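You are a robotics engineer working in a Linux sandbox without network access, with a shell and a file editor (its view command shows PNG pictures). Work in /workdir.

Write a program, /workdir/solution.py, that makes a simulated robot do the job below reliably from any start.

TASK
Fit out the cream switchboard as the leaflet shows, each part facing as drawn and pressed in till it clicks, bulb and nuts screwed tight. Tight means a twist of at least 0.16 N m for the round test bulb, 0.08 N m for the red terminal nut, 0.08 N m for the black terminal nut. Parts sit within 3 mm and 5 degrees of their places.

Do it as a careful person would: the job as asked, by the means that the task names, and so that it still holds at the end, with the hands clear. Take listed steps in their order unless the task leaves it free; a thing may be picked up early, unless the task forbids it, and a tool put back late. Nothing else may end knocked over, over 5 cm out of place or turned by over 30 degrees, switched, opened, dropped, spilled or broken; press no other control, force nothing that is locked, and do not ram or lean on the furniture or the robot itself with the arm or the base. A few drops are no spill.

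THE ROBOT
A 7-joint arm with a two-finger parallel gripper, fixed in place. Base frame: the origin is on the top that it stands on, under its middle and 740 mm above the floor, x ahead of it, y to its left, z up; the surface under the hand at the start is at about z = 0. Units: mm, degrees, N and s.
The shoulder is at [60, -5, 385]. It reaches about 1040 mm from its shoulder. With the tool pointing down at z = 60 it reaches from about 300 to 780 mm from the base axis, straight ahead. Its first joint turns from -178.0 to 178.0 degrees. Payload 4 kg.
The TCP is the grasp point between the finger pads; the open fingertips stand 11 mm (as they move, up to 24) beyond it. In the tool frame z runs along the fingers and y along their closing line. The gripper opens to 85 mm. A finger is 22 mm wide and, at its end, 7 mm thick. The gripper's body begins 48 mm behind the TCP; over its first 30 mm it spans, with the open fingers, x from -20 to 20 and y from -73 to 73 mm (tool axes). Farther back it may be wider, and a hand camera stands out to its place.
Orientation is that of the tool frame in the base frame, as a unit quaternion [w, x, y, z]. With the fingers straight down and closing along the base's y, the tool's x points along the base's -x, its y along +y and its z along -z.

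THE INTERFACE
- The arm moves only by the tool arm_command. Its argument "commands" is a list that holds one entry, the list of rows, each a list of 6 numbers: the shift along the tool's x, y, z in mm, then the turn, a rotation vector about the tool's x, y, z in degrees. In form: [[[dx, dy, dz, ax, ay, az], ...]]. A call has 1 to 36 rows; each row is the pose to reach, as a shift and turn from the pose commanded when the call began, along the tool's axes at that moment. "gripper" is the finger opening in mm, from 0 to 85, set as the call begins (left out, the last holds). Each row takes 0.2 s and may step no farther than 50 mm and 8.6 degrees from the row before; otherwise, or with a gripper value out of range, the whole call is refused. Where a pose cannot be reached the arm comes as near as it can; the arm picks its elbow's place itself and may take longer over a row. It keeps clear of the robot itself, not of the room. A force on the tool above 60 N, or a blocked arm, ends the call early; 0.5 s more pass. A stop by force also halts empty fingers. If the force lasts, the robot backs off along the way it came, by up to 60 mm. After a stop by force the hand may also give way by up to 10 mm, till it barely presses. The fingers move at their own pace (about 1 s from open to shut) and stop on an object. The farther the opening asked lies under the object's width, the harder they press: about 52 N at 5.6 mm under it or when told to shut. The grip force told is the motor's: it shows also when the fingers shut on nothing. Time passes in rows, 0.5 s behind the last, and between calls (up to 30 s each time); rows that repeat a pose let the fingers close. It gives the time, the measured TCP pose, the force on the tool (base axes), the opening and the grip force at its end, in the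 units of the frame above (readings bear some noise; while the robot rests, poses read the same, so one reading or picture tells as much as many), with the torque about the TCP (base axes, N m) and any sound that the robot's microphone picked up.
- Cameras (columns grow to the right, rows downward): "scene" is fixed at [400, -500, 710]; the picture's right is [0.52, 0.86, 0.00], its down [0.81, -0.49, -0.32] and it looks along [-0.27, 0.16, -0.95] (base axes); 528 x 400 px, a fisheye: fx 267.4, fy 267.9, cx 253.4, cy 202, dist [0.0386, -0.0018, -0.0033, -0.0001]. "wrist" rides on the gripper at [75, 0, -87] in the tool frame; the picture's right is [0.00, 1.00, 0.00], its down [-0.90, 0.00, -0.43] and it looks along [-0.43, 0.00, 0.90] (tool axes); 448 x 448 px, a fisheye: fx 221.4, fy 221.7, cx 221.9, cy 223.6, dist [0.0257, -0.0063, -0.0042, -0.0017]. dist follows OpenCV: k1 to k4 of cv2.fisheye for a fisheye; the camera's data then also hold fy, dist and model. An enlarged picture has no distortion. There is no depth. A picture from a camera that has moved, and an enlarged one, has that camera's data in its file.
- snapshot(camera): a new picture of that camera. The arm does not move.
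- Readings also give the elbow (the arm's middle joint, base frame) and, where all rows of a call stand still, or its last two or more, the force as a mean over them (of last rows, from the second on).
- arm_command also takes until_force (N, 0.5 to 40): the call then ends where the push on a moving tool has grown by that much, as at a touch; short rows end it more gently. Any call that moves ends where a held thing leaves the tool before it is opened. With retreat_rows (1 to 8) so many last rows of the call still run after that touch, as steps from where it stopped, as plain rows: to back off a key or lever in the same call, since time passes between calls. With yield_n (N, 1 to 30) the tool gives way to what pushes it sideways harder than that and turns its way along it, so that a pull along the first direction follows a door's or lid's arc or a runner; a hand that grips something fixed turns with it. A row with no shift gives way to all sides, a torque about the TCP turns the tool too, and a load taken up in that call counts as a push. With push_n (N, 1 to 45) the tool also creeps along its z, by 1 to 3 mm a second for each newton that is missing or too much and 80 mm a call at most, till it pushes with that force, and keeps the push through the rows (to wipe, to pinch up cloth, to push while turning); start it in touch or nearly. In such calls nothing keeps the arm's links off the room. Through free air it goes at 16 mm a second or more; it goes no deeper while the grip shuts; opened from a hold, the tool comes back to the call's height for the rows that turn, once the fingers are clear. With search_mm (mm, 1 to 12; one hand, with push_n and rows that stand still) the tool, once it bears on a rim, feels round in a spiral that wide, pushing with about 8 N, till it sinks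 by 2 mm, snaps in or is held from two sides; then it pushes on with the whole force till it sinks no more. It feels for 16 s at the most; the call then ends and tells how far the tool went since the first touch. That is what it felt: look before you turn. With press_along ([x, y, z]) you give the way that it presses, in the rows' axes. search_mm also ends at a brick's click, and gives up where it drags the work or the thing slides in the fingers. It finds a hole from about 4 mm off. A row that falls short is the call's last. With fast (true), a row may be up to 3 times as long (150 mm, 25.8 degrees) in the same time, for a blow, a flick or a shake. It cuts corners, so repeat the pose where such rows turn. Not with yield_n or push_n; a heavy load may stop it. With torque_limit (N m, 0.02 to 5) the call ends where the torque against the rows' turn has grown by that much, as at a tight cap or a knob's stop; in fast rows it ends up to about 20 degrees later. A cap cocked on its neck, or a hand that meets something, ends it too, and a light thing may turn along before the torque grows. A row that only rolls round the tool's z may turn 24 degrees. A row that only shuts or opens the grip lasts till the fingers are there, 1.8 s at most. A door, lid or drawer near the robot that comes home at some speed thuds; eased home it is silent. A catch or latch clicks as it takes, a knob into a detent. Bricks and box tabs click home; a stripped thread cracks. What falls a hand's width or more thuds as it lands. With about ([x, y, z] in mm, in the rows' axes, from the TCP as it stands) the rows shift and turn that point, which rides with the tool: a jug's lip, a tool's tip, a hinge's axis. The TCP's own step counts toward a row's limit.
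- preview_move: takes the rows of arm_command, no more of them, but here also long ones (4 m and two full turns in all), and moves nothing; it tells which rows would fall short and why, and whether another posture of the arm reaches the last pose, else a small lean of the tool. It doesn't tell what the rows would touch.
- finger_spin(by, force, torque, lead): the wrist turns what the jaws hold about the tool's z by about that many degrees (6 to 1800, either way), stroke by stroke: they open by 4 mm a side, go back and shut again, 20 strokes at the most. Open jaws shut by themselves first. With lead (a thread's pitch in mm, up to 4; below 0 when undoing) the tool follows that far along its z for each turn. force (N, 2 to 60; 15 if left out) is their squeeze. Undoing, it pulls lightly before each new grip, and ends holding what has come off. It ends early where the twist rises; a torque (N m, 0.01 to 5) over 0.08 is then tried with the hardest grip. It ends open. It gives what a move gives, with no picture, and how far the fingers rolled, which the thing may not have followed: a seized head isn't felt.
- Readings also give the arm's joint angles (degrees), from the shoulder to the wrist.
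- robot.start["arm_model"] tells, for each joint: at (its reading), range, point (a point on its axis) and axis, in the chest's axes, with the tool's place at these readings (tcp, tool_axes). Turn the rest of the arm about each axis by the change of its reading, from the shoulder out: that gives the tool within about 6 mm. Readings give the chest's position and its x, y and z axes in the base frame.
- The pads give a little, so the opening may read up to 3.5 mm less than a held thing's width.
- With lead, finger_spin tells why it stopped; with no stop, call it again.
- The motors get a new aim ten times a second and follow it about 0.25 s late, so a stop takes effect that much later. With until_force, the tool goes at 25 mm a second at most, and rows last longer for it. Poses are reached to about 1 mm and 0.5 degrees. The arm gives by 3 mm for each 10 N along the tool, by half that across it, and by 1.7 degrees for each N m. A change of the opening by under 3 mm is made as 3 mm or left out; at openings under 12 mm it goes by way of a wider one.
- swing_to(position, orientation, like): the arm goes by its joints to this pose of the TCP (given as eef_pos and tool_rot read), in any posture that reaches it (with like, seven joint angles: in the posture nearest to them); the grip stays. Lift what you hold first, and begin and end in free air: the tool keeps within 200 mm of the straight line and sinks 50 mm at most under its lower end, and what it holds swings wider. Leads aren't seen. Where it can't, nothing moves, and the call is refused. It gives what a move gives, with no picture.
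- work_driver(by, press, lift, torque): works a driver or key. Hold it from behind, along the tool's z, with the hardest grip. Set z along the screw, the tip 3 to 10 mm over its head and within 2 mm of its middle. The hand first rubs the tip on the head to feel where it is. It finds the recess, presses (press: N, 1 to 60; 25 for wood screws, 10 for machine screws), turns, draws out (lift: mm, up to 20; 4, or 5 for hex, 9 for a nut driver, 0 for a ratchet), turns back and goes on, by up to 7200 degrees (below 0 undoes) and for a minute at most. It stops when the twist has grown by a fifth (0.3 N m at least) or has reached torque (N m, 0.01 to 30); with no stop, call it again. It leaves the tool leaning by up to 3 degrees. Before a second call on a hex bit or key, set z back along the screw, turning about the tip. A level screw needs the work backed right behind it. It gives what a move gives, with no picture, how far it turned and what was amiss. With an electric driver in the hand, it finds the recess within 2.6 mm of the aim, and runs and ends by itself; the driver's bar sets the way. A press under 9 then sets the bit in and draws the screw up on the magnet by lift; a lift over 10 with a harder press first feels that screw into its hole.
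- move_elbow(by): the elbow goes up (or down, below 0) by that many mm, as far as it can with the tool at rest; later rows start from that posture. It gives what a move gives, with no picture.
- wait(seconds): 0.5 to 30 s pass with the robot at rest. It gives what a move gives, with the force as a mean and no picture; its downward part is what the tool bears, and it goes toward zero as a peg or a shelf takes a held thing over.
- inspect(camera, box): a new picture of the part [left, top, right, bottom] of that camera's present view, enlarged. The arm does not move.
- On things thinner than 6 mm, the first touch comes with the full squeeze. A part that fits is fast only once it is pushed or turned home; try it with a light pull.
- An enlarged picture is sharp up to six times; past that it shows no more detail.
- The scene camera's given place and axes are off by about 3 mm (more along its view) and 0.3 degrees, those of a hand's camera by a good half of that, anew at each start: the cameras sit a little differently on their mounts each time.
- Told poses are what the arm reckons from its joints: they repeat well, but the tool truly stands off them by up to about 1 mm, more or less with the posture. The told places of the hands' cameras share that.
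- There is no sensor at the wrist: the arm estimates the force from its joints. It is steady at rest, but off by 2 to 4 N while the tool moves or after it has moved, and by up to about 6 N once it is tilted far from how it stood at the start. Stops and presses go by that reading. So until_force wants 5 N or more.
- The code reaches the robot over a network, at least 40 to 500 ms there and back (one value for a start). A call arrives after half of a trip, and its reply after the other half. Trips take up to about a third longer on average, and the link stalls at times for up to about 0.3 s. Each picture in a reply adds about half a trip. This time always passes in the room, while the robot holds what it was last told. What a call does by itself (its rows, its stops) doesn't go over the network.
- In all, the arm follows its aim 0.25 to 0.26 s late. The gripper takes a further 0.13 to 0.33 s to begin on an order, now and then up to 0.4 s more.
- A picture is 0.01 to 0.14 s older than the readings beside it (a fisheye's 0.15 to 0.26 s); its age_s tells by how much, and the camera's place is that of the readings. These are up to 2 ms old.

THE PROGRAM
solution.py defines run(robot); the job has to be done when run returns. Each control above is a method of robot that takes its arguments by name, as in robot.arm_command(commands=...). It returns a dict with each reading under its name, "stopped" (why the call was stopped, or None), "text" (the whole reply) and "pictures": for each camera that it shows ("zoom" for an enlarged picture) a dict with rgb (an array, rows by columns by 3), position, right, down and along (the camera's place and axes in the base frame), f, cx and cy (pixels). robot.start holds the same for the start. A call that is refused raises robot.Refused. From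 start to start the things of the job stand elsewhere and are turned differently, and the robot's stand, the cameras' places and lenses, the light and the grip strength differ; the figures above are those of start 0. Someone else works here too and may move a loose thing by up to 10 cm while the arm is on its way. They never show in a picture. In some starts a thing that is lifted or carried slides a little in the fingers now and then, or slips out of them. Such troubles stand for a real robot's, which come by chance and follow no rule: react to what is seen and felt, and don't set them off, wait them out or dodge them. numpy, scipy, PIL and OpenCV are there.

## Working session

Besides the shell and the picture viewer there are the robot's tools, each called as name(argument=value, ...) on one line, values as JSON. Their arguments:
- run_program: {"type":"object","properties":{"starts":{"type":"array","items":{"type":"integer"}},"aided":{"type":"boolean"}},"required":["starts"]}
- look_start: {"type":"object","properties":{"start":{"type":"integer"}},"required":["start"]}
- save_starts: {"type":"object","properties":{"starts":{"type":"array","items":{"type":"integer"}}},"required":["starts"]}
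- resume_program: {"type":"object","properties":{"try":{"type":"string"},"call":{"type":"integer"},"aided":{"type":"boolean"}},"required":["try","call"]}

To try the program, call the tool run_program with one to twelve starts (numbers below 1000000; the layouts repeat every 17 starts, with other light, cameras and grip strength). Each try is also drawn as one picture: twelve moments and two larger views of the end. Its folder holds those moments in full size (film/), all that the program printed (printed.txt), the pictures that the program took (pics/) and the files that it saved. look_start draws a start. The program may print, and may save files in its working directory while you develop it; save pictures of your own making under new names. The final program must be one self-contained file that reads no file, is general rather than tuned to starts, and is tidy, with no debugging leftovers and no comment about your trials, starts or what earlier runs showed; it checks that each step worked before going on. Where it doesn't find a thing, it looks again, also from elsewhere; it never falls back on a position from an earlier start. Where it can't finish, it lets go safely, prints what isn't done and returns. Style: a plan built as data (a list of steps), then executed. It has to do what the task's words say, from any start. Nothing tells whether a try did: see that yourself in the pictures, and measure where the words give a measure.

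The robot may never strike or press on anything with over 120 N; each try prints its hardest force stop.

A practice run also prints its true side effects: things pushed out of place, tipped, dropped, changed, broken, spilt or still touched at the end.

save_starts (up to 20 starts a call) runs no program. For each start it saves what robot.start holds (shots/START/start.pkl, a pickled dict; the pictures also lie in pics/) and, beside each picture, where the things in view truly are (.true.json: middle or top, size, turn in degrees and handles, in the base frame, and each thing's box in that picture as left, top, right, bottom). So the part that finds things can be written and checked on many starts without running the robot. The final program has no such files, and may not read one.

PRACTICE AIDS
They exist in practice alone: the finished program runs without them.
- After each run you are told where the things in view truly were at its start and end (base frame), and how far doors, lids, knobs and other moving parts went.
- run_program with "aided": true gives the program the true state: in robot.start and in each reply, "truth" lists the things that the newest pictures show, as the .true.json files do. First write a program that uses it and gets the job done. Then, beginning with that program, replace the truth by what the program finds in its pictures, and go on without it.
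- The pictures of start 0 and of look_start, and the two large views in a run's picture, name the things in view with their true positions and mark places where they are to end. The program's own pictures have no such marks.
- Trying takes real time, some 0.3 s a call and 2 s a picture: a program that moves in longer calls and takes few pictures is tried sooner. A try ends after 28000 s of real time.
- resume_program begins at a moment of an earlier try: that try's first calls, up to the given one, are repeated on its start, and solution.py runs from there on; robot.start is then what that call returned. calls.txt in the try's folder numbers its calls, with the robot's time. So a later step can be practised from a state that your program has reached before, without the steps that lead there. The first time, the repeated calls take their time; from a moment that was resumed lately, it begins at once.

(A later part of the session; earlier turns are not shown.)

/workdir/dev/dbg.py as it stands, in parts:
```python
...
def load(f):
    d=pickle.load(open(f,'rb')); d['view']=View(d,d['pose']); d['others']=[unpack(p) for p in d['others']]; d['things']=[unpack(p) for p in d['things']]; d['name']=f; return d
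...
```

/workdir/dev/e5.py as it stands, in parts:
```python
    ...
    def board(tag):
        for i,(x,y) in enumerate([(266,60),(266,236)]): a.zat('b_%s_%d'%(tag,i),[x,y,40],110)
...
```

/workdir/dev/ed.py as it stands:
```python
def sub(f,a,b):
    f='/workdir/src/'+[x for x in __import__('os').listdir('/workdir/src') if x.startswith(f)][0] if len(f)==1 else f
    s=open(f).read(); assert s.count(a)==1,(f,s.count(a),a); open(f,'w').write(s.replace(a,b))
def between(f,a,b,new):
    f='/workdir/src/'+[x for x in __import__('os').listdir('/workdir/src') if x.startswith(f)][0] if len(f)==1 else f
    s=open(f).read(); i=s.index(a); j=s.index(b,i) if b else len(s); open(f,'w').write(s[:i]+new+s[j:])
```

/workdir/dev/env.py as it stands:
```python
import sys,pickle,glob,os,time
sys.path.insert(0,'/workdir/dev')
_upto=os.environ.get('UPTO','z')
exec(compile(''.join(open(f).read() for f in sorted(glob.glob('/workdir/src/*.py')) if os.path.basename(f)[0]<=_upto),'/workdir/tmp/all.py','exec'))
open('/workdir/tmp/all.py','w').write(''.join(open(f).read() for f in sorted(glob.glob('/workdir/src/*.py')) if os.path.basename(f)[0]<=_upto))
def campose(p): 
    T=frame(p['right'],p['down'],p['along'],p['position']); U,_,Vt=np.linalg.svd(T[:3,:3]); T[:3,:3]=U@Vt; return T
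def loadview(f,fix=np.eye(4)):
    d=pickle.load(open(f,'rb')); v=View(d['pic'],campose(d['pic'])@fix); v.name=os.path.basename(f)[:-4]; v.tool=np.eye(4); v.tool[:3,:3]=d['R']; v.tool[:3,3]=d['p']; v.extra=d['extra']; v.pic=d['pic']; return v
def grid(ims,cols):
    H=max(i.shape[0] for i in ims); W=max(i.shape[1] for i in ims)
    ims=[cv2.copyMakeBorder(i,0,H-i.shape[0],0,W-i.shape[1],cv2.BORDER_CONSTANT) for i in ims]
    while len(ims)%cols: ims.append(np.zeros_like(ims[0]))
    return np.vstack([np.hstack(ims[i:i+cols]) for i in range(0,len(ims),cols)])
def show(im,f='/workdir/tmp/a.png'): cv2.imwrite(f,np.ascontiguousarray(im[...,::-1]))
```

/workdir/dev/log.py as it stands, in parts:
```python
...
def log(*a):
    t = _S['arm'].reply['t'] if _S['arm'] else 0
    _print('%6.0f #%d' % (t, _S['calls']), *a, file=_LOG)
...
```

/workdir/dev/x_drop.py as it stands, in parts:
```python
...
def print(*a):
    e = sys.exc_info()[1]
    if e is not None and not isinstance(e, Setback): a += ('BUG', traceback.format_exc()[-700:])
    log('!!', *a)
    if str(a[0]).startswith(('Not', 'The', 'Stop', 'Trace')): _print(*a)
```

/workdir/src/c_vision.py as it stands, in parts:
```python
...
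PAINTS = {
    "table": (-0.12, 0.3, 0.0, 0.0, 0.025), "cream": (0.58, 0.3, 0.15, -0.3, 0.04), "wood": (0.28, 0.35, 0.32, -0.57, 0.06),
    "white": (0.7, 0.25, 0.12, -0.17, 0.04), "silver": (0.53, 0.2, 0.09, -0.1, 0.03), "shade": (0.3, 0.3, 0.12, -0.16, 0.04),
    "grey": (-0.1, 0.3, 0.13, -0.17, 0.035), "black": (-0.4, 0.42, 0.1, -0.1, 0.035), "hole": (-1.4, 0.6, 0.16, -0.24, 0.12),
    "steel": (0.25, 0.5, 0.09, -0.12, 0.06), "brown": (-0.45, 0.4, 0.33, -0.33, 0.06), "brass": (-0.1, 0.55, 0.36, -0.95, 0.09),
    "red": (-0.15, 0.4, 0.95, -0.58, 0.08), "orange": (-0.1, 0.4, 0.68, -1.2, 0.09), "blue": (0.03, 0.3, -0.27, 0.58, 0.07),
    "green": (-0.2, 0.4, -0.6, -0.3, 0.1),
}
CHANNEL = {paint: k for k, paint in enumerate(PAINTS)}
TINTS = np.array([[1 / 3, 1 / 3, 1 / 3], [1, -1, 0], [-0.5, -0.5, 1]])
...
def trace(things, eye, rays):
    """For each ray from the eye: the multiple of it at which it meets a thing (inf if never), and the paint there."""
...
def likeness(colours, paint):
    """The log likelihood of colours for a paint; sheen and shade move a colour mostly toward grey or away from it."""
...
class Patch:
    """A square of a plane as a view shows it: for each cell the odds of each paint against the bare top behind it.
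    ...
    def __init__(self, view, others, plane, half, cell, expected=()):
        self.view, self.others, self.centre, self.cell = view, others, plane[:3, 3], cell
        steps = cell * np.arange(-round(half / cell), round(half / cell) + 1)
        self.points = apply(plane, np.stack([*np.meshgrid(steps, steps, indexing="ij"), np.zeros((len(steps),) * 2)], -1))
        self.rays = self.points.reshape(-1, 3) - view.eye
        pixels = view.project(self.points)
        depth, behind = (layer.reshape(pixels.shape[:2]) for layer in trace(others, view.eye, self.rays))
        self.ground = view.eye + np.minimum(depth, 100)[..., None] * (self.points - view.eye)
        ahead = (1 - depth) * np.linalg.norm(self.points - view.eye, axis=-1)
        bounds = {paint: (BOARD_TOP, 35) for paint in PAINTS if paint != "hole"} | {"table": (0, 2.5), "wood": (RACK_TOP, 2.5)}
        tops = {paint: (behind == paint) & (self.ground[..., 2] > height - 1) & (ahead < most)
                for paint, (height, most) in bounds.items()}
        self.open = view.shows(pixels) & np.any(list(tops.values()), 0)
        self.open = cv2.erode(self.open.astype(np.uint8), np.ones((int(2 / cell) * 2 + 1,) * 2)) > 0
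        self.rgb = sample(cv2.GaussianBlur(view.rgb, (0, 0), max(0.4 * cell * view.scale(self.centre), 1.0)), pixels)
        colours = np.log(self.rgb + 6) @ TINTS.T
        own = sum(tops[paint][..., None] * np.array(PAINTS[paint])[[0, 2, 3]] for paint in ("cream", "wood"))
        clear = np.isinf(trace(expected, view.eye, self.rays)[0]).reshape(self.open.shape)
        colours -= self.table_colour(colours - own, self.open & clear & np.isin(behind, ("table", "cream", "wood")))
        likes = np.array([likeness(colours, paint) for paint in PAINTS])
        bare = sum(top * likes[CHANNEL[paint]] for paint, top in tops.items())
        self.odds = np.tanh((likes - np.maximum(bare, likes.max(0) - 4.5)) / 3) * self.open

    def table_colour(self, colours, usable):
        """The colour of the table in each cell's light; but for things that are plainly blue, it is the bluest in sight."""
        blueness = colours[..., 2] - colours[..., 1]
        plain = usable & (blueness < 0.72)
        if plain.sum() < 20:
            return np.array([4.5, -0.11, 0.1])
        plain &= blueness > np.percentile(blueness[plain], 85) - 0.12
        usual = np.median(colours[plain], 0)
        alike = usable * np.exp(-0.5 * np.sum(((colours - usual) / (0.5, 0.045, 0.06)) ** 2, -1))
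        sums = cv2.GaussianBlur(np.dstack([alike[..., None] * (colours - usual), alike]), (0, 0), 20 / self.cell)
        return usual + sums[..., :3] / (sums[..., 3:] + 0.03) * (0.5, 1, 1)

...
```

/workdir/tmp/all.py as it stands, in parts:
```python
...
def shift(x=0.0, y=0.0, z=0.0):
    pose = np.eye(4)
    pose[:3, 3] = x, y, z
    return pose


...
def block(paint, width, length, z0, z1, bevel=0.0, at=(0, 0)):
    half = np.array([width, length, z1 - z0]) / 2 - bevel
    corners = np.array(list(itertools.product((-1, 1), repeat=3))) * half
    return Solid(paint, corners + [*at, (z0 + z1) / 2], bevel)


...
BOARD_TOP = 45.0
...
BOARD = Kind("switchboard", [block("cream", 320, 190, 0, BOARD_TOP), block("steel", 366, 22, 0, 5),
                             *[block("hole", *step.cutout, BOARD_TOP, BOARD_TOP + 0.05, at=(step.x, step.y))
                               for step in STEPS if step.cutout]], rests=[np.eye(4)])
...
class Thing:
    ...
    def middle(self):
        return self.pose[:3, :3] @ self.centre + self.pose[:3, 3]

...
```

```bash
cd /workdir && cat dev/lg.sh dev/t21.py dev/mk.sh dev/x_drop.py && cat dev/log.py | head -150
```

```text
#!/bin/bash
# lg.sh RUN/START from to [extra egrep -v]
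d=/workdir/runs/${1/\//_start}
grep -v -E "_tile|_rec |_board |${4:-zzzz}" $d/log.txt | sed -e "s/heard None | stopped in row .*FORCE.*/touch/; s/arm_command //; s/ {}$//; s/heard None//; s/dbg\///; s/{'until_force': /uf/; s/{'push_n': /push/" | awk -v a=$2 -v b=$3 '$1>=a && $1<=b' | tr -s ' ' | cut -c1-${W:-170}
from dbg import *
np.set_printoptions(suppress=True,linewidth=200)
ims=[]
for fn in files(sys.argv[2:]):
    d=load(fn); t0=time.process_time()
    if 'confirm' in fn: m=confirm(d['things'][0],d['view'],d['others'])
    else: m=make_out(d['view'],d['others'],d['extra'],[k for k in KINDS if k.name==sys.argv[1]][0] if sys.argv[1]!='-' else d['things'][0].kind)
    tx='%s p%.2f e%.2f s%.2f x%.2f %s'%(m.thing.kind.name,m.paint,m.edges,m.shown,m.spill,'ok' if m.good else 'BAD')
    print(fn.split('/')[-1][:12],tx,m.thing.middle.round(1),m.thing.pose[2,:3].round(2),'low %.1f'%m.thing.corners[:,2].min(),'%.1fs'%(time.process_time()-t0)); d['text']=tx; ims.append(pic(d,float(os.environ.get('K',.6)),[m.thing]))
show(grid(ims,int(os.environ.get('C',4))))
#!/bin/bash
cd /workdir; cat src/*.py "$@" > solution.py; python3 -c "import ast;ast.parse(open('solution.py').read())"


# ---- dev: practice the recovery by letting parts fall over the board ----
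_DROPPED = set()
def _remember(self, step): _S['step'] = step
wrap(Fitter, 'fit', _remember)
_bring = Fitter.bring
def _dropping_bring(self, stand, support, entry):
    step = _S['step']; k = STEPS.index(step)
    rng = np.random.default_rng(int(abs(self.bench.board.pose[0, 3] * 1000)) + k)
    if support is self.bench.board and step not in _DROPPED and step.kind is not BULB and rng.random() < 0.45:
        _DROPPED.add(step); arm = self.arm
        self.bench.travel(stand.joints)
        arm.reach(shift(z=20) @ arm.pose)
        way = unit(self.bench.board.middle - stand.part[:3, 3]) * (1, 1, 0) * rng.uniform(0, 35) + [*rng.uniform(-20, 20, 2), 0]
        arm.feel(shift(*way) @ arm.pose)
        log('INJECT', step.kind.name, apply(inverse(self.bench.board.pose), self.bench.in_hand().middle).round())
        arm.grip(self.hold.opening); arm.grip(self.hold.width - SQUEEZE)
        self.check_grip()
    return _bring(self, stand, support, entry)
Fitter.bring = _dropping_bring
def print(*a):
    e = sys.exc_info()[1]
    if e is not None and not isinstance(e, Setback): a += ('BUG', traceback.format_exc()[-700:])
    log('!!', *a)
    if str(a[0]).startswith(('Not', 'The', 'Stop', 'Trace')): _print(*a)


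# ---- dev logging ----
import pickle, os, sys, time, traceback
_print = print
np.set_printoptions(suppress=True)
_S = dict(n=0, arm=None, fit=None, calls=0)
_LOG = open('log.txt', 'w', buffering=1)
os.makedirs('dbg', exist_ok=True)
def log(*a):
    t = _S['arm'].reply['t'] if _S['arm'] else 0
    _print('%6.0f #%d' % (t, _S['calls']), *a, file=_LOG)
def print(*a):
    e = sys.exc_info()[1]
    if e is not None and not isinstance(e, Setback): a += ('BUG', traceback.format_exc()[-700:])
    log('!!', *a); _print('#%d' % _S['calls'], *a)
_ALL = {k.name: k for k in KINDS + [BOARD, RACK, LEAFLET]}
def pack(t):
    return (t.kind.name if t.kind else [(s.paint, s.points, s.bevel) for s in t.solids], t.pose, t.doubt, t.merit)
def unpack(p):
    k = _ALL[p[0]] if isinstance(p[0], str) else None
    return Thing(k.solids if k else [Solid(*s) for s in p[0]], p[1], p[2], k, p[3])
def dump(tag, view, others, things, extra=None, text=''):
    _S['n'] += 1; name = 'dbg/%03d_%s' % (_S['n'], tag.replace(' ', '_'))
    pickle.dump(dict(rgb=view.rgb.astype(np.uint8), f=view.f, cx=view.centre[0], cy=view.centre[1], pose=view.pose, others=[pack(t) for t in others],
                     things=[pack(t) for t in things], extra=extra, text=text), open(name + '.pkl', 'wb'))
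    log(name, text)
def rest_of(t):
    return int(np.argmax([(apply(t.kind.spins, r[2, :3]) @ t.pose[2, :3]).max() for r in t.kind.rests]))
def mtext(m): return '%s r%d %s p%.2f e%.2f s%.2f x%.2f %s' % (m.thing.kind.name, rest_of(m.thing), m.thing.middle.round(1), m.paint, m.edges, m.shown, m.spill, 'ok' if m.good else 'BAD')
def diff(a, b, axes=np.eye(4)):
    d = min((b @ s for s in a.kind.spins), key=lambda p: np.linalg.norm(rotvec(inverse(p) @ a.pose)))
    R = axes[:3, :3]
    return '%s %s' % (((apply(a.pose, a.kind.middle) - apply(d, a.kind.middle)) @ R).round(1), (rotvec(a.pose @ inverse(d)) @ R).round(1))
_recognise, _confirm, _mih, _mis, _plan_carry = recognise, confirm, measure_in_hand, measure_in_seat, plan_carry
def recognise(view, others, spot, kinds):
    m = _recognise(view, others, spot, kinds); dump('rec', view, others, [m.thing], spot, mtext(m)); return m
_make_out = make_out
def make_out(view, others, spot, kind):
    m = _make_out(view, others, spot, kind); dump('askew', view, others, [m.thing], spot, mtext(m) + ' up %s' % m.thing.pose[2, :3].round(2)); return m
def confirm(part, view, others):
    m = _confirm(part, view, others); dump('confirm ' + part.kind.name, view, others, [part, m.thing], None, mtext(m) + ' d ' + diff(m.thing, part.pose)); return m
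def measure_in_hand(part, tool, view, others):
    p, s = _mih(part, tool, view, others); dump('hand ' + part.kind.name, view, others, [part, p], tool, 'e%.2f d(tool) %s gap %.1f' % (s, diff(p, part.pose, tool), _S['arm'].gap)); return p, s
def measure_in_seat(part, view, others):
    h, s = _mis(part, view, others); dump('seat ' + part.kind.name, view, others, [part, replace(part, pose=shift(z=h) @ part.pose)], None, 'e%.2f h %.1f' % (s, h)); return h, s
def plan_carry(kind, pose, goals, *a, **k):
    t0 = time.process_time(); c = _plan_carry(kind, pose, goals, *a, **k); tl = lambda T: round(angle(T[:3, 2], -Z))
    log('plan', kind.name, len(goals), 'none' if not c else 'w%.0f hold %.1f pick %.1f (%d) put %.1f (%d) at %s' % (c.hold.width, c.hold.cost, c.pick.cost, tl(c.pick.tool), c.put.cost, tl(c.put.tool), c.put.part[:3, 3].round()), '%.1fs' % (time.process_time() - t0))
    return c
def wrap(cls, name, before=None, after=None):
    f = getattr(cls, name)
    def g(self, *a, **k):
        if before: before(self, *a, **k)
        r = f(self, *a, **k)
        if after: after(self, r, *a, **k)
        return r
    setattr(cls, name, g)
class Counting:
    def __init__(self, robot): self._r = robot
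    def __getattr__(self, name):
        f = getattr(self._r, name)
        if name in ('start', 'Refused'): return f
        def g(**k):
            _S['calls'] += 1
            try: r = f(**k)
            except self._r.Refused as e:
                _S['calls'] -= 1; log('   REFUSED', name, _S['arm'].joints.round(), np.round(k.get('like', 0)), str(e)[:60]); raise
            if r.get('stopped') or r.get('heard') or name == 'finger_spin' or 'push_n' in k:
                log('  ', name, {a: b for a, b in k.items() if a in ('push_n', 'search_mm', 'until_force', 'by')}, r['eef_pos'], 'F', r['wrist_force'], 'gap', r['finger_gap'], 'heard', r.get('heard'), '|', (r.get('stopped') or '').replace('the force on the tool changed by as much as was asked; the commanded pose now lies on the row', 'FORCE')[:170],
                    {a: b for a, b in r.items() if a not in _KEYS and not a.startswith('stopped')})
            return r
        return g
_KEYS = ('heard', 'text', 't', 'eef_pos', 'tool_rot', 'wrist_force', 'torque', 'finger_gap', 'finger_force', 'joint angles', 'elbow', 'pictures', 'truth', 'chest position', 'chest axes', 'mean force', "joints allow a turn about the tool's z of")
def save_state(f, tag):
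    b = f.bench
    pickle.dump(dict(calls=_S['calls'], room=[pack(t) for t in b.room], board=pack(b.board), rack=b.rack and pack(b.rack), fitted={STEPS.index(s): pack(t) for s, t in b.fitted.items()},
                     loose=[pack(t) for t in b.loose], clutter=[pack(t) for t in b.clutter], bare=b.bare, fast=[STEPS.index(s) for s in f.fast], mount_error=f.arm.mount_error, joints=f.arm.joints), open('dbg/state_%s.pkl' % tag, 'wb'))
def load_state(f, path):
    d = pickle.load(open(path, 'rb')); b = f.bench
    b.room, b.loose, b.clutter = ([unpack(p) for p in d[k]] for k in ('room', 'loose', 'clutter'))
    b.board, b.rack, b.bare = unpack(d['board']), unpack(d['rack']), d['bare']
    b.fitted = {STEPS[k]: unpack(p) for k, p in d['fitted'].items()}; f.fast = {STEPS[k] for k in d['fast']}; f.arm.mount_error = d['mount_error']; _S['calls'] += d['calls']
def _begin(self, robot): _S['fit'] = self
wrap(Fitter, '__init__', _begin)
wrap(Arm, '__init__', None, lambda self, r, robot: _S.update(arm=self))
wrap(Fitter, 'fit', lambda self, step: (log('=====', STEPS.index(step), step.kind.name), save_state(self, '%02d' % STEPS.index(step))))
wrap(Bench, 'locate', None, lambda self, t, kind, *a: log('located', kind.name, t.pose[:3, 3].round(1), round(heading(t.pose), 1), 'merit %.2f' % t.merit))
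_best_match = best_match
def best_match(patch, things):
    m = _best_match(patch, things)
    if m.thing.kind not in KINDS: log('  big', mtext(m), round(heading(m.thing.pose), 1))
    return m
wrap(Bench, 'calibrate', None, lambda self, r: log('calibrated', self.board.pose[:3, 3].round(2), round(heading(self.board.pose), 2), self.arm.mount_error[:3, 3].round(2), rotvec(self.arm.mount_error).round(2)))
wrap(Bench, 'survey', lambda self, spot, **k: log('survey', spot.round()))
_look_down = Bench.look_down
def _logged_look_down(self, spot, *a, **k):
    try: _look_down(self, spot, *a, **k)
    except Setback as e: log('   NOLOOK', spot.round(), a, e); raise
Bench.look_down = _logged_look_down
wrap(Bench, 'sort_out', lambda self, patches, *a: [dump('tile', p.view, p.others, []) for p in patches])
wrap(Bench, 'explore', None, lambda self, r: (log('explored', sorted((t.kind.name, rest_of(t), round(float(t.merit), 2)) for t in self.loose), 'clutter', [t.middle.round().tolist() for t in self.clutter]), save_state(_S['fit'], 'explored'),
     (lambda have, want: have != want and print('census: missing', [n for n in set(want) for _ in range(want.count(n) - have.count(n))], 'extra', [n for n in set(have) for _ in range(have.count(n) - want.count(n))]))(sorted(t.kind.name for t in self.loose), sorted(s.kind.name for s in STEPS))))
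wrap(Bench, 'travel', None, lambda self, r, j: log('  travel to', self.arm.pose[:3, 3].round(), self.arm.joints.round()))
wrap(Fitter, 'sight_goal', None, lambda self, g, goal, support: log('  goal shift', (g - goal)[:3, 3].round(2), rotvec(g @ inverse(goal)).round(2)))
_sight = Bench.sight
def _dumped_sight(self, points, but=None):
    v, o = _sight(self, points, but)
    if but is self.board and but is not None: dump('board', v, o, [self.board])
    return v, o
Bench.sight = _dumped_sight
wrap(Fitter, 'bring', None, lambda self, r, *a: log('  target', r[1][:3, 3].round(1), 'at', self.arm.pose[:3, 3].round(1), 'rot', rotvec(inverse(r[1]) @ self.arm.pose).round(1)))
wrap(Fitter, 'press_with_fingertips', lambda self, step: print('fingertips', step.kind.name))
wrap(Fitter, 'screw_anew', lambda self, step: print('screw anew', step.kind.name))
_run = run
def run(robot):
    try:
        _run(Counting(robot))
    except Exception:
        print(traceback.format_exc()[-900:])
    log('end; cpu %.0f' % time.process_time())
```

```bash
cd /workdir && cat dev/dbg.py dev/t10.py dev/ed.py; ls runs/035_start1 runs/035_start1/dbg | head -40
```

```text
from env import *
_ALL = {k.name: k for k in KINDS + [BOARD, RACK, LEAFLET]}
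def unpack(p):
    k = _ALL[p[0]] if isinstance(p[0], str) else None
    return Thing(k.solids if k else [Solid(*s) for s in p[0]], p[1], p[2], k, p[3])
def load(f):
    d=pickle.load(open(f,'rb')); d['view']=View(d,d['pose']); d['others']=[unpack(p) for p in d['others']]; d['things']=[unpack(p) for p in d['things']]; d['name']=f; return d
def dots(th,v,others=(),im=None,k=1,col=(0,255,0),sp=4):
    if im is None: im=cv2.resize(v.rgb.astype(np.uint8),None,fx=k,fy=k,interpolation=cv2.INTER_CUBIC)
    for p in outline(th,v,others,sp)[1]:
        q=np.round((p+.5)*k-.5).astype(int); cv2.circle(im,(int(q[0]),int(q[1])),0 if k<=.8 else 1,col,-1)
    return im
def pic(d,k=1.0,things=None):
    v=d['view']; im=cv2.resize((255*(v.rgb/255)**.8).astype(np.uint8),None,fx=k,fy=k,interpolation=cv2.INTER_AREA if k<1 else cv2.INTER_CUBIC)
    th=d['things'] if things is None else things
    if th: dots(th[-1],v,d['others'],im,k)
    n=d['name'].split('/'); cv2.putText(im,n[-3][:3]+'/'+n[-3][9:]+' '+n[-1][:-4],(2,11),0,.38,(255,255,0),1)
    import re; cv2.putText(im,re.sub(r'\[.*?\]','',d['text'])[:48],(2,im.shape[0]-4),0,.38,(255,255,0),1)
    return im
def files(args):
    out=[]
    for a in args:
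        r,pats=a.split(':'); 
        for p in pats.split(','):
            p=('%03d_*'%int(p)) if p.isdigit() else '*'+p+'*'
            out+=sorted(f for f in glob.glob('/workdir/runs/%s/dbg/%s'%(r.replace('/','_start'),p)) if 'state_' not in f)
    return out
if __name__=='__main__':
    cols,k=int(sys.argv[1]),float(sys.argv[2])
    show(grid([pic(load(f),k) for f in files(sys.argv[3:])],cols))
class FakeArm: pass
def state(run,tag):
    d=pickle.load(open('/workdir/runs/%s/dbg/state_%s.pkl'%(run.replace('/','_start'),tag),'rb')); a=FakeArm(); a.joints=d['joints']; a.pose=forward(a.joints)[2]; a.gap=85; a.mount_error=d['mount_error']; b=Bench(a)
    b.room, b.loose, b.clutter = ([unpack(p) for p in d[k]] for k in ('room', 'loose', 'clutter'))
    b.board, b.rack, b.bare = unpack(d['board']), unpack(d['rack']), d['bare']; b.fitted = {STEPS[k]: unpack(p) for k, p in d['fitted'].items()}
    f=Fitter.__new__(Fitter); f.arm=a; f.bench=b; f.fast=set(); f.hold=None; f.shunned=[]
    return f
from dbg import *
np.set_printoptions(suppress=True,linewidth=200)
run,tag,spot=sys.argv[1],sys.argv[2],tuple(map(float,sys.argv[3].split(',')))
f=state(run,tag); b=f.bench; b.room[1]=Thing(ROBOT,np.eye(4))
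part=min(b.loose,key=lambda t:np.linalg.norm(t.middle[:2]-spot)); print(run,part.kind.name,part.middle.round(),part.doubt,part.pose[:3,:3].round(2).tolist())
if len(sys.argv)>4: b.loose=[part]
names=['table','robot','walls','leaflet','board','rack']
for nm,sl in (('tight',TIGHT_HOLDS),('skew',SKEW_HOLDS)):
    src=part.pose@part.kind.spins; op=holds(part.kind,src,src,(0,0),sl); res=[]
    for h,st in zip(op,stands(op,src)):
        if not st: continue
        s=min(st,key=lambda s:s.cost); ob=b.obstacles(part)
        c=[clearance(placed_balls(s.tool,hand_balls(h.opening)),[t],10) for t in ob]; k=int(np.argmin(c))
        res.append((round(min(c),1),names[k] if k<6 else (ob[k].kind.name if ob[k].kind else 'clutter'),round(h.cost,1),round(s.cost,1),round(h.width),round(angle(s.tool[:3,2],-Z)),s.tool[:3,2].round(1).tolist(),s.tool[:3,1].round(1).tolist(),round(crowding(s,h.opening,ob,part.kind),1),round(crowding(s.slanted(),h.opening,ob,part.kind),1)))
    print(nm,len(op),len(res)); [print('  ',*r) for r in sorted(res,reverse=True)[:6]]
def sub(f,a,b):
    f='/workdir/src/'+[x for x in __import__('os').listdir('/workdir/src') if x.startswith(f)][0] if len(f)==1 else f
    s=open(f).read(); assert s.count(a)==1,(f,s.count(a),a); open(f,'w').write(s.replace(a,b))
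def between(f,a,b,new):
    f='/workdir/src/'+[x for x in __import__('os').listdir('/workdir/src') if x.startswith(f)][0] if len(f)==1 else f
    s=open(f).read(); i=s.index(a); j=s.index(b,i) if b else len(s); open(f,'w').write(s[:i]+new+s[j:])
runs/035_start1:
calls.txt
dbg
film
film.png
log.txt
pics
printed.txt
solution.py

runs/035_start1/dbg:
001_board.pkl
002_board.pkl
003_board.pkl
004_board.pkl
005_board.pkl
006_board.pkl
007_board.pkl
008_board.pkl
009_tile.pkl
010_tile.pkl
011_tile.pkl
012_tile.pkl
013_rec.pkl
014_rec.pkl
015_rec.pkl
016_tile.pkl
017_tile.pkl
018_tile.pkl
019_tile.pkl
020_rec.pkl
021_rec.pkl
022_rec.pkl
023_rec.pkl
024_rec.pkl
025_rec.pkl
026_rec.pkl
027_rec.pkl
028_tile.pkl
029_tile.pkl
```

```bash
cd /workdir/dev && export OMP_NUM_THREADS=1 OPENBLAS_NUM_THREADS=1; 
f(){ echo "--- $1"; grep -E "_rec |_askew|_confirm|!!|INJECT|=====" ../runs/035_start$1/log.txt | awk -v a=$2 '$1>=a' | sed 's/dbg\///' | tr -s ' ' | cut -c1-150 | head -$3; }
f 1 354 12; f 10 502 16; f 12 2011 12; f 9 173 12
```

```text
--- 1
 354 #235 ===== 1 black socket
 365 #243 106_confirm_black_socket black socket r0 [ 92.9 -308.3 16. ] p0.63 e0.96 s1.00 x0.00 ok d [0.1 1.6 0.7] [ 0. -0. 0.]
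 386 #255 INJECT black socket [ 47. 18. 126.]
 389 #257 !! black socket: it has slipped in the fingers
 399 #267 111_rec fuse carrier r2 [350.1 -89.8 55. ] p-0.76 e0.50 s0.02 x0.02 BAD
 399 #267 112_askew black socket r5 [345.2 -81.3 71.2] p-0.89 e0.31 s0.16 x0.00 BAD up [-0.01 -1. -0.07]
 399 #268 113_rec piano switch r2 [ 274.9 -231.2 11.5] p0.85 e0.67 s1.00 x0.00 ok
 399 #268 114_askew black socket r3 [ 279.9 -224.1 26.6] p0.24 e0.56 s1.00 x0.04 BAD up [-0.95 0.09 0.29]
 399 #269 115_rec red nut r0 [ 393.4 -181.7 9.8] p0.90 e0.73 s1.00 x0.06 ok
 399 #269 116_askew black socket r4 [ 370.7 -157. 24.8] p-0.04 e0.27 s0.60 x0.27 BAD up [0.01 0.99 0.16]
 399 #270 117_rec black terminal r2 [541.1 -38.5 10. ] p0.64 e0.72 s1.00 x0.00 ok
 399 #270 118_askew black socket r5 [531.3 -22.8 28.4] p-0.50 e0.25 s0.95 x0.02 BAD up [-0. -0.98 -0.19]
--- 10
 502 #348 ===== 2 white socket
 512 #354 116_confirm_white_socket white socket r0 [430.2 71.5 15.9] p0.88 e0.91 s1.00 x0.02 ok d [0.2 1. 0.6] [-0. 0.1 -0. ]
 531 #363 INJECT white socket [ 6. 1. 126.]
 533 #365 !! white socket: it has slipped in the fingers
 542 #375 121_rec regulator knob r0 [428.8 224.1 8.9] p0.89 e0.77 s1.00 x0.00 ok
 542 #376 122_rec white socket r0 [303.5 153.7 60.3] p0.47 e0.42 s0.28 x0.02 BAD
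 542 #376 123_askew white socket r0 [301.7 151.6 70.4] p0.40 e0.66 s0.32 x0.03 BAD up [ 0.44 -0.19 0.88]
 552 #384 128_rec regulator knob r0 [428.8 223.6 8.9] p0.89 e0.77 s1.00 x0.00 ok
 566 #396 133_rec piano switch r2 [ 232.7 -287.7 11.5] p0.88 e0.92 s1.00 x0.00 ok
 566 #397 134_rec black nut r0 [ 171.5 -285.2 9.8] p0.58 e0.94 s1.00 x0.00 ok
 576 #406 139_rec main switch r1 [ 611.4 -353. 15.7] p0.69 e0.48 s1.00 x0.50 BAD
 576 #406 140_askew white socket r3 [ 605.7 -342.8 34.6] p0.64 e0.59 s1.00 x0.51 BAD up [-0.92 -0.34 -0.19]
 576 #407 141_rec piano switch r2 [ 331.1 -309.3 11.5] p0.81 e0.89 s1.00 x0.01 ok
 576 #408 142_rec piano switch r2 [376.7 -66.6 11.5] p0.81 e0.73 s1.00 x0.00 ok
 576 #408 143_askew white socket r2 [381.5 -73.5 28.8] p0.64 e0.47 s1.00 x0.00 BAD up [ 0.97 -0.16 0.18]
 576 #409 144_rec piano switch r2 [ 460.8 -207.3 11.5] p0.89 e0.87 s1.00 x0.00 ok
--- 12
 2011 #1098 ===== 12 main switch
 2021 #1104 233_confirm_main_switch main switch r0 [340.3 291.5 15.3] p0.64 e0.87 s1.00 x0.01 ok d [ 2.5 -0.6 -0.3] [1.1 0.1 0.3]
 2040 #1112 INJECT main switch [-89. -56. 127.]
 2043 #1114 !! main switch: it has slipped in the fingers
 2054 #1124 238_rec test bulb r2 [403.5 134. 19.9] p0.83 e0.83 s1.00 x0.01 ok
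 2054 #1125 239_rec fuse carrier r2 [499.1 79.7 10. ] p0.80 e0.93 s1.00 x0.00 ok
 2054 #1126 240_rec black socket r2 [347.1 42.9 69.9] p0.39 e0.44 s0.25 x0.05 BAD
 2054 #1126 241_askew main switch r1 [349.2 40.2 65.9] p0.20 e0.63 s0.30 x0.00 BAD up [ 0.54 -0.12 -0.83]
 2071 #1134 246_rec piano switch r1 [353.5 48.9 60.5] p0.29 e0.44 s0.42 x0.03 BAD
 2071 #1134 247_askew main switch r1 [349. 40. 67.3] p0.20 e0.61 s0.30 x0.02 BAD up [ 0.64 -0.26 -0.72]
 2103 #1155 256_rec main switch r1 [ 183.2 -684.2 15.7] p0.68 e0.50 s1.00 x0.56 BAD
 2103 #1155 257_askew main switch r1 [ 183.9 -683.2 18.1] p0.68 e0.51 s1.00 x0.58 BAD up [ 0.33 0.01 -0.94]
--- 9
 173 #139 060_rec night lamp r2 [486.4 173.9 20. ] p0.86 e0.84 s1.00 x0.00 ok
 173 #140 061_rec main switch r0 [474.9 335.2 15.7] p0.77 e0.80 s1.00 x0.00 ok
 173 #141 062_rec pilot lamp r2 [344.8 230.2 11.5] p0.58 e0.72 s1.00 x0.01 ok
 173 #142 063_rec red terminal r2 [438.6 82.7 10. ] p0.87 e0.70 s1.00 x0.00 ok
 173 #142 ===== 0 fan regulator
 196 #152 064_confirm_fan_regulator fan regulator r0 [ 110.4 -432.4 18.9] p0.76 e0.85 s1.00 x0.01 ok d [-0.5 -0.3 0.4] [ 0.5 -0. -0. ]
 204 #156 !! fan regulator: it has slipped in the fingers
 212 #166 069_rec fan regulator r0 [ 113. -434.1 18.5] p0.85 e0.96 s1.00 x0.02 ok
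 212 #167 070_rec black socket r0 [ 179.4 -316.4 15.3] p0.77 e0.77 s1.00 x0.00 ok
 212 #168 071_rec piano switch r2 [ 49.2 -363.8 11.5] p0.77 e0.81 s1.00 x0.00 ok
 212 #169 072_rec piano switch r2 [ 60.3 -233. 11.5] p0.86 e0.83 s1.00 x0.00 ok
 212 #170 073_rec main switch r1 [ 191.6 -680.6 15.7] p0.65 e0.37 s1.00 x0.59 BAD
```

```bash
cd /workdir/dev && export OMP_NUM_THREADS=1 OPENBLAS_NUM_THREADS=1; 
f(){ echo "--- $1"; grep -E "_rec |_askew|_confirm|!!|INJECT|=====" ../runs/035_start$1/log.txt | awk -v a=$2 '$1>=a' | sed -n '/INJECT/,$p' | sed 's/dbg\///' | tr -s ' ' | grep -E "INJECT|!!|\[[^]]* [5-9][0-9]\.[0-9]? *\]" | cut -c1-150 | head -$3; }
f 9 173 5; f 9 2888 6; f 14 2207 8; f 14 4654 5; f 10 3518 5; python3 dbg.py 4 .7 035/1:111,112 035/10:122,123 035/12:240,241,246,247
```

```text
--- 9
 253 #185 INJECT fan regulator [123. 59. 128.]
 255 #187 !! fan regulator: it has slipped in the fingers
 622 #446 !! fan regulator: it is nowhere to be seen
 990 #691 !! fan regulator: it is nowhere to be seen
 1224 #845 INJECT black terminal [-109. 4. 129.]
--- 9
 2918 #1998 INJECT main switch [-131. -56. 127.]
 2920 #2000 !! main switch: it has slipped in the fingers
 2933 #2019 923_rec fuse carrier r2 [ 233.1 -209.5 54.9] p0.53 e0.46 s0.32 x0.16 BAD
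 2933 #2019 924_askew main switch r1 [ 246.5 -205.6 60.8] p-0.33 e0.55 s0.34 x0.09 BAD up [ 0.06 0. -1. ]
 2933 #2020 925_rec main switch r1 [347.1 41.4 60.6] p0.34 e0.52 s0.23 x0.00 BAD
 2933 #2020 926_askew main switch r1 [346.5 42. 61.3] p0.28 e0.68 s0.23 x0.00 BAD up [-0.05 -0.01 -1. ]
--- 14
 2324 #1589 INJECT piano switch [ 32. -65. 126.]
 2327 #1591 !! piano switch: it has slipped in the fingers
 2434 #1658 !! piano switch: something is in the way to its place
 2508 #1702 !! piano switch: something is in the way to its place
 2585 #1747 !! piano switch: something is in the way to its place
 2664 #1792 !! piano switch: something is in the way to its place
 2739 #1837 !! piano switch: something is in the way to its place
 2817 #1881 !! piano switch: something is in the way to its place
--- 14
 4683 #3095 INJECT red nut [-126. 58. 144.]
 4686 #3097 !! red nut: it has slipped in the fingers
 4695 #3108 1338_rec red nut r2 [212.1 214.5 65.1] p-0.02 e0.75 s1.00 x0.08 BAD
 4695 #3108 1339_askew red nut r2 [213.2 229.3 69. ] p-0.08 e0.70 s1.00 x0.07 BAD up [ 1. -0. 0.06]
 4959 #3309 !! red nut: it is nowhere to be seen
--- 10
 3551 #2293 INJECT black nut [-121. 19. 144.]
 3554 #2295 !! black nut: it has slipped in the fingers
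 3795 #2503 !! black nut: it is nowhere to be seen
 4044 #2710 !! black nut: it is nowhere to be seen
 4528 #2947 !! black nut: it is nowhere to be seen
```

View /workdir/tmp/a.png

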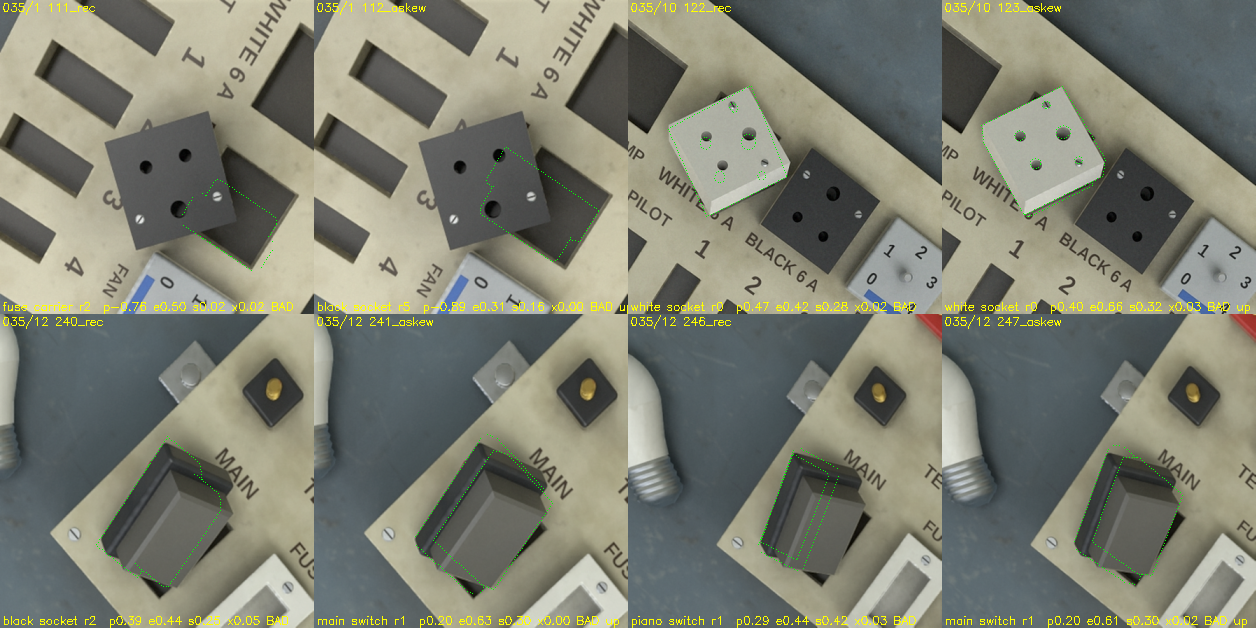

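```bash
cd /workdir/dev && export OMP_NUM_THREADS=1 OPENBLAS_NUM_THREADS=1; cat t22.py; cat > t23.py <<'E'
from dbg import *
np.set_printoptions(suppress=True,linewidth=200)
# colours of empty cut-outs against the table's
import glob
for r in sorted(glob.glob('/workdir/runs/034_start*')):
    out=[]
    for fn in sorted(glob.glob(r+'/dbg/*_board.pkl'))[:1]:
        d=load(fn); b=d['things'][0]
        plane=shift(*b.middle[:2],45)
        p=Patch(d['view'],d['others']+[b],plane,200,2.0)
        depth,behind=(l.reshape(p.open.shape) for l in trace(p.others,p.view.eye,p.rays))
        col=np.log(p.rgb+6)@TINTS.T
        own=(behind=='cream')[...,None]*np.array(PAINTS['cream'])[[0,2,3]]
        col-=p.table_colour(col-own,p.open&np.isin(behind,('table','cream')))
        m=cv2.erode((behind=='hole').astype(np.uint8),np.ones((3,3)))>0
        c=col[m]; likes=np.array([likeness(c,q) for q in PAINTS])
        names=np.array(list(PAINTS))[likes.argmax(0)]
        print(r[-7:],m.sum(),np.percentile(c,[5,50,95],axis=0).T.round(2).tolist(),{n:round((names==n).mean(),2) for n in set(names.tolist()) if (names==n).mean()>.02})
E
python3 t23.py
```

```text
from dbg import *
import re
ims=[]
for run in sys.argv[1:]:
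    dd='/workdir/runs/'+run.replace('/','_start'); L=open(dd+'/log.txt').read().split('\n'); got=0
    for l in L[::-1]:
        m=re.search(r'(dbg/\d+_tile)',l)
        if not m or got>=4: continue
        d=load(dd+'/'+m.group(1)+'.pkl'); v=d['view']; ray=v.rays(np.array(v.size)/2.); c=v.eye+ray*(45-v.eye[2])/ray[2]
        board=[t for t in d['others'] if t.kind is BOARD][0]
        if np.any(np.abs(apply(inverse(board.pose),c)[:2])>(150,110)): continue
        p=Patch(v,d['others'],shift(*c),100,2.0); odds=np.delete(p.odds,[0],0).max(0); odd=(cv2.GaussianBlur(np.maximum(odds,0),(0,0),1.5)>0.45)&p.open
        th=cv2.distanceTransform(np.pad(odd.astype(np.uint8),1),cv2.DIST_L2,5)[1:-1,1:-1]*2
        im=p.rgb.copy(); im[~p.open]*=0.4; im[odd]=im[odd]*0.5+(120,0,120); im[th>=5]=(255,255,0)
        ims.append(cv2.resize(im.clip(0,255).astype(np.uint8),None,fx=2.6,fy=2.6,interpolation=cv2.INTER_NEAREST)); got+=1
show(grid(ims[:16],4))
_start0 2751 [[-0.91, -0.51, -0.34], [0.12, 0.14, 0.17], [-0.33, -0.19, -0.14]] {'hole': np.float64(0.1), 'grey': np.float64(0.88)}
start10 2827 [[-0.88, -0.46, -0.03], [0.11, 0.13, 0.16], [-0.33, -0.18, -0.13]] {'black': np.float64(0.03), 'hole': np.float64(0.05), 'grey': np.float64(0.81), 'cream': np.float64(0.11)}
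start11 2526 [[-0.87, -0.44, 0.6], [0.12, 0.14, 0.16], [-0.3, -0.2, -0.15]] {'grey': np.float64(0.76), 'cream': np.float64(0.2), 'hole': np.float64(0.05)}
start12 2534 [[-0.86, -0.5, -0.2], [0.12, 0.14, 0.16], [-0.32, -0.2, -0.14]] {'hole': np.float64(0.06), 'grey': np.float64(0.84), 'cream': np.float64(0.09)}
start13 2827 [[-0.87, -0.47, -0.28], [0.12, 0.14, 0.17], [-0.37, -0.19, -0.15]] {'hole': np.float64(0.09), 'grey': np.float64(0.85), 'cream': np.float64(0.05)}
start14 2827 [[-0.83, -0.44, -0.12], [0.12, 0.14, 0.17], [-0.3, -0.19, -0.14]] {'hole': np.float64(0.06), 'grey': np.float64(0.84), 'cream': np.float64(0.09)}
start16 2783 [[-0.87, -0.49, -0.14], [0.1, 0.13, 0.17], [-0.32, -0.19, -0.13]] {'black': np.float64(0.06), 'hole': np.float64(0.07), 'grey': np.float64(0.77), 'cream': np.float64(0.09)}
start23 2827 [[-0.96, -0.5, -0.25], [0.13, 0.15, 0.18], [-0.39, -0.21, -0.15]] {'hole': np.float64(0.11), 'grey': np.float64(0.79), 'cream': np.float64(0.08)}
_start4 2737 [[-0.83, -0.43, -0.24], [0.11, 0.13, 0.15], [-0.31, -0.17, -0.13]] {'grey': np.float64(0.88), 'cream': np.float64(0.05), 'hole': np.float64(0.06)}
_start5 2827 [[-0.86, -0.48, -0.24], [0.12, 0.14, 0.16], [-0.34, -0.2, -0.14]] {'hole': np.float64(0.08), 'grey': np.float64(0.84), 'cream': np.float64(0.07)}
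_start8 2542 [[-0.94, -0.54, 0.42], [0.12, 0.15, 0.18], [-0.4, -0.22, -0.16]] {'hole': np.float64(0.14), 'grey': np.float64(0.66), 'wood': np.float64(0.03), 'cream': np.float64(0.17)}
_start9 2534 [[-0.82, -0.46, 0.01], [0.12, 0.14, 0.16], [-0.33, -0.2, -0.14]] {'hole': np.float64(0.06), 'grey': np.float64(0.81), 'cream': np.float64(0.13)}
```

```bash
cd /workdir/dev && export OMP_NUM_THREADS=1 OPENBLAS_NUM_THREADS=1; cp -r ../src ../tmp/src_035; python3 - <<'E'
from ed import *
sub('b','*[block("hole", *step.cutout, BOARD_TOP','*[block("cavity", *step.cutout, BOARD_TOP')
sub('c','''    "green": (-0.2, 0.4, -0.6, -0.3, 0.1),
''','''    "green": (-0.2, 0.4, -0.6, -0.3, 0.1), "cavity": (-0.5, 0.2, 0.14, -0.2, 0.03),
''')
E
cat env.py; K=.7 python3 t21.py - 035/1:112 035/10:123 035/12:241,247 035/9:926,924 035/14:1339
```

```text
import sys,pickle,glob,os,time
sys.path.insert(0,'/workdir/dev')
_upto=os.environ.get('UPTO','z')
exec(compile(''.join(open(f).read() for f in sorted(glob.glob('/workdir/src/*.py')) if os.path.basename(f)[0]<=_upto),'/workdir/tmp/all.py','exec'))
open('/workdir/tmp/all.py','w').write(''.join(open(f).read() for f in sorted(glob.glob('/workdir/src/*.py')) if os.path.basename(f)[0]<=_upto))
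def campose(p): 
    T=frame(p['right'],p['down'],p['along'],p['position']); U,_,Vt=np.linalg.svd(T[:3,:3]); T[:3,:3]=U@Vt; return T
def loadview(f,fix=np.eye(4)):
    d=pickle.load(open(f,'rb')); v=View(d['pic'],campose(d['pic'])@fix); v.name=os.path.basename(f)[:-4]; v.tool=np.eye(4); v.tool[:3,:3]=d['R']; v.tool[:3,3]=d['p']; v.extra=d['extra']; v.pic=d['pic']; return v
def grid(ims,cols):
    H=max(i.shape[0] for i in ims); W=max(i.shape[1] for i in ims)
    ims=[cv2.copyMakeBorder(i,0,H-i.shape[0],0,W-i.shape[1],cv2.BORDER_CONSTANT) for i in ims]
    while len(ims)%cols: ims.append(np.zeros_like(ims[0]))
    return np.vstack([np.hstack(ims[i:i+cols]) for i in range(0,len(ims),cols)])
def show(im,f='/workdir/tmp/a.png'): cv2.imwrite(f,np.ascontiguousarray(im[...,::-1]))
112_askew.pk black socket p-0.54 e0.29 s1.00 x0.21 BAD [340.4 -69.9  72.1] [ 0.99  0.01 -0.17] low 44.8 3.1s
123_askew.pk white socket p0.68 e0.95 s1.00 x0.03 ok [301.6 152.5  65.7] [ 0.36 -0.24  0.9 ] low 40.1 3.0s
241_askew.pk main switch p0.48 e0.71 s1.00 x0.00 ok [348.   40.6  68.7] [ 0.5   0.44 -0.75] low 42.8 2.7s
247_askew.pk main switch p0.45 e0.71 s1.00 x0.02 ok [347.7  40.1  70. ] [ 0.49  0.47 -0.73] low 43.5 2.4s
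926_askew.pk main switch p0.49 e0.67 s1.00 x0.01 ok [345.3  40.6  65.9] [-0.18 -0.19  0.96] low 44.4 2.4s
924_askew.pk main switch p0.03 e0.52 s1.00 x0.25 BAD [ 243.1 -206.3   64. ] [ 0.07 -0.35 -0.93] low 43.5 2.4s
1339_askew.p red nut p-0.08 e0.70 s1.00 x0.07 BAD [213.2 229.3  69. ] [ 1.   -0.    0.06] low 59.7 1.1s
```

View /workdir/tmp/a.png

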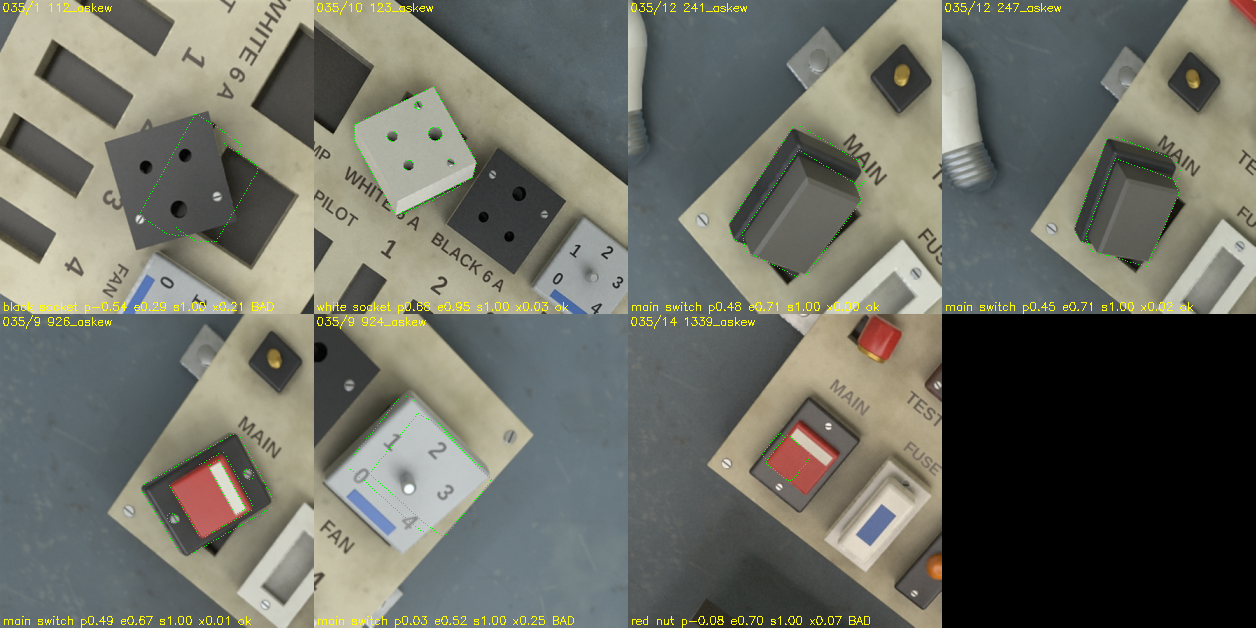

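```bash
cd /workdir/dev && export OMP_NUM_THREADS=1 OPENBLAS_NUM_THREADS=1; python3 - <<'E'
from ed import *
sub('c','''        colours -= self.table_colour(colours - own, self.open & clear & np.isin(behind, ("table", "cream", "wood")))
''','''        usable = self.open & clear & np.isin(behind, ("table", "cream", "wood"))
        colours -= self.table_colour(colours - own, usable, behind == "table")
''')
between('c','    def table_colour(self','        usual = np.median','''    def table_colour(self, colours, usable, on_table):
        """The colour of the table in each cell's light; few things are bluer than the table, but many than the board."""
        blueness = colours[..., 2] - colours[..., 1]
        plain = usable & (blueness < 0.72)
        if plain.sum() < 20:
            return np.array([4.5, -0.11, 0.1])
        level = np.percentile(blueness[plain], 50 + 35 * on_table[plain].mean(), method="nearest")
        plain &= np.abs(blueness - level) < 0.12
''')
E
python3 -c "import numpy; print(numpy.__version__)"
grep -E "_rec |_askew|_confirm|!!|INJECT|=====" ../runs/035_start9/log.txt | awk '$1>=253 && $1<280' | cut -c1-150 | head; grep -E "_confirm_white|!!" ../runs/035_start10/log.txt | awk '$1>=533' | cut -c1-170 | head -8; grep -E "_askew" ../runs/035_start10/log.txt | awk '$1>=533' | grep " ok"| cut -c1-170 | head -3
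```

```text
2.3.5
   253 #185 INJECT fan regulator [123.  59. 128.]
   255 #187 !! fan regulator: it has slipped in the fingers
   264 #197 dbg/082_rec white socket r0 [ 328.  -306.5   15.3] p0.88 e0.97 s1.00 x0.00 ok
   264 #198 dbg/083_rec black socket r0 [ 180.2 -316.9   15.3] p0.76 e0.84 s1.00 x0.00 ok
   264 #199 dbg/084_rec piano switch r2 [  61.1 -233.5   11.5] p0.82 e0.82 s1.00 x0.00 ok
   264 #200 dbg/085_rec fuse carrier r2 [ 449.7 -180.1   10. ] p0.86 e0.91 s1.00 x0.00 ok
   264 #201 dbg/086_rec piano switch r0 [  69.  -149.5   15.6] p0.86 e0.91 s1.00 x0.00 ok
   264 #202 dbg/087_rec red nut r0 [ 426.9 -248.3    9.8] p0.90 e0.78 s1.00 x0.00 ok
   264 #203 dbg/088_rec black nut r0 [ 372.4 -226.1    9.8] p0.56 e0.75 s1.00 x0.00 ok
   264 #204 dbg/089_rec black socket r0 [ 327.4 -167.1   15.3] p0.75 e0.41 s0.12 x0.06 BAD
   533 #365 !! white socket: it has slipped in the fingers
   868 #609 !! white socket: it is nowhere to be seen
  1062 #734 dbg/365_confirm_white_socket white socket r3 [ 607.6 -340.    34.3] p0.54 e0.46 s0.87 x0.39 BAD d [3.3 5.7 0. ] [ 0.  -0.  -3.6]
  1062 #734 !! white socket: it is not where it was seen
  1097 #754 dbg/373_confirm_white_socket white socket r3 [ 611.1 -351.6   38.2] p0.64 e0.60 s0.56 x0.29 ok d [ 7.3 -4.9  0.9] [168.   56.5  29.4]
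  1104 #759 dbg/374_confirm_white_socket white socket r5 [ 609.6 -352.4   43.1] p0.60 e0.60 s0.50 x0.41 BAD d [-1.6 -0.8  4.9] [83.9 27.8 18.3]
  1104 #759 !! white socket: it is not where it was seen
  1139 #779 dbg/382_confirm_white_socket white socket r3 [ 595.  -345.2   32.6] p-0.35 e0.54 s0.79 x0.38 BAD d [-7.1 -3.9 -1.6] [148.4  58.2  16.7]
  1042 #726 dbg/363_askew white socket r3 [ 604.3 -345.7   34.3] p0.53 e0.63 s1.00 x0.28 ok up [-0.92 -0.35 -0.2 ]
  1076 #745 dbg/371_askew white socket r2 [ 603.9 -346.7   37.3] p0.51 e0.62 s1.00 x0.22 ok up [ 0.78 -0.6  -0.16]
  1122 #771 dbg/380_askew white socket r2 [ 602.  -341.3   34.2] p0.53 e0.61 s1.00 x0.30 ok up [ 0.92  0.34 -0.18]
```

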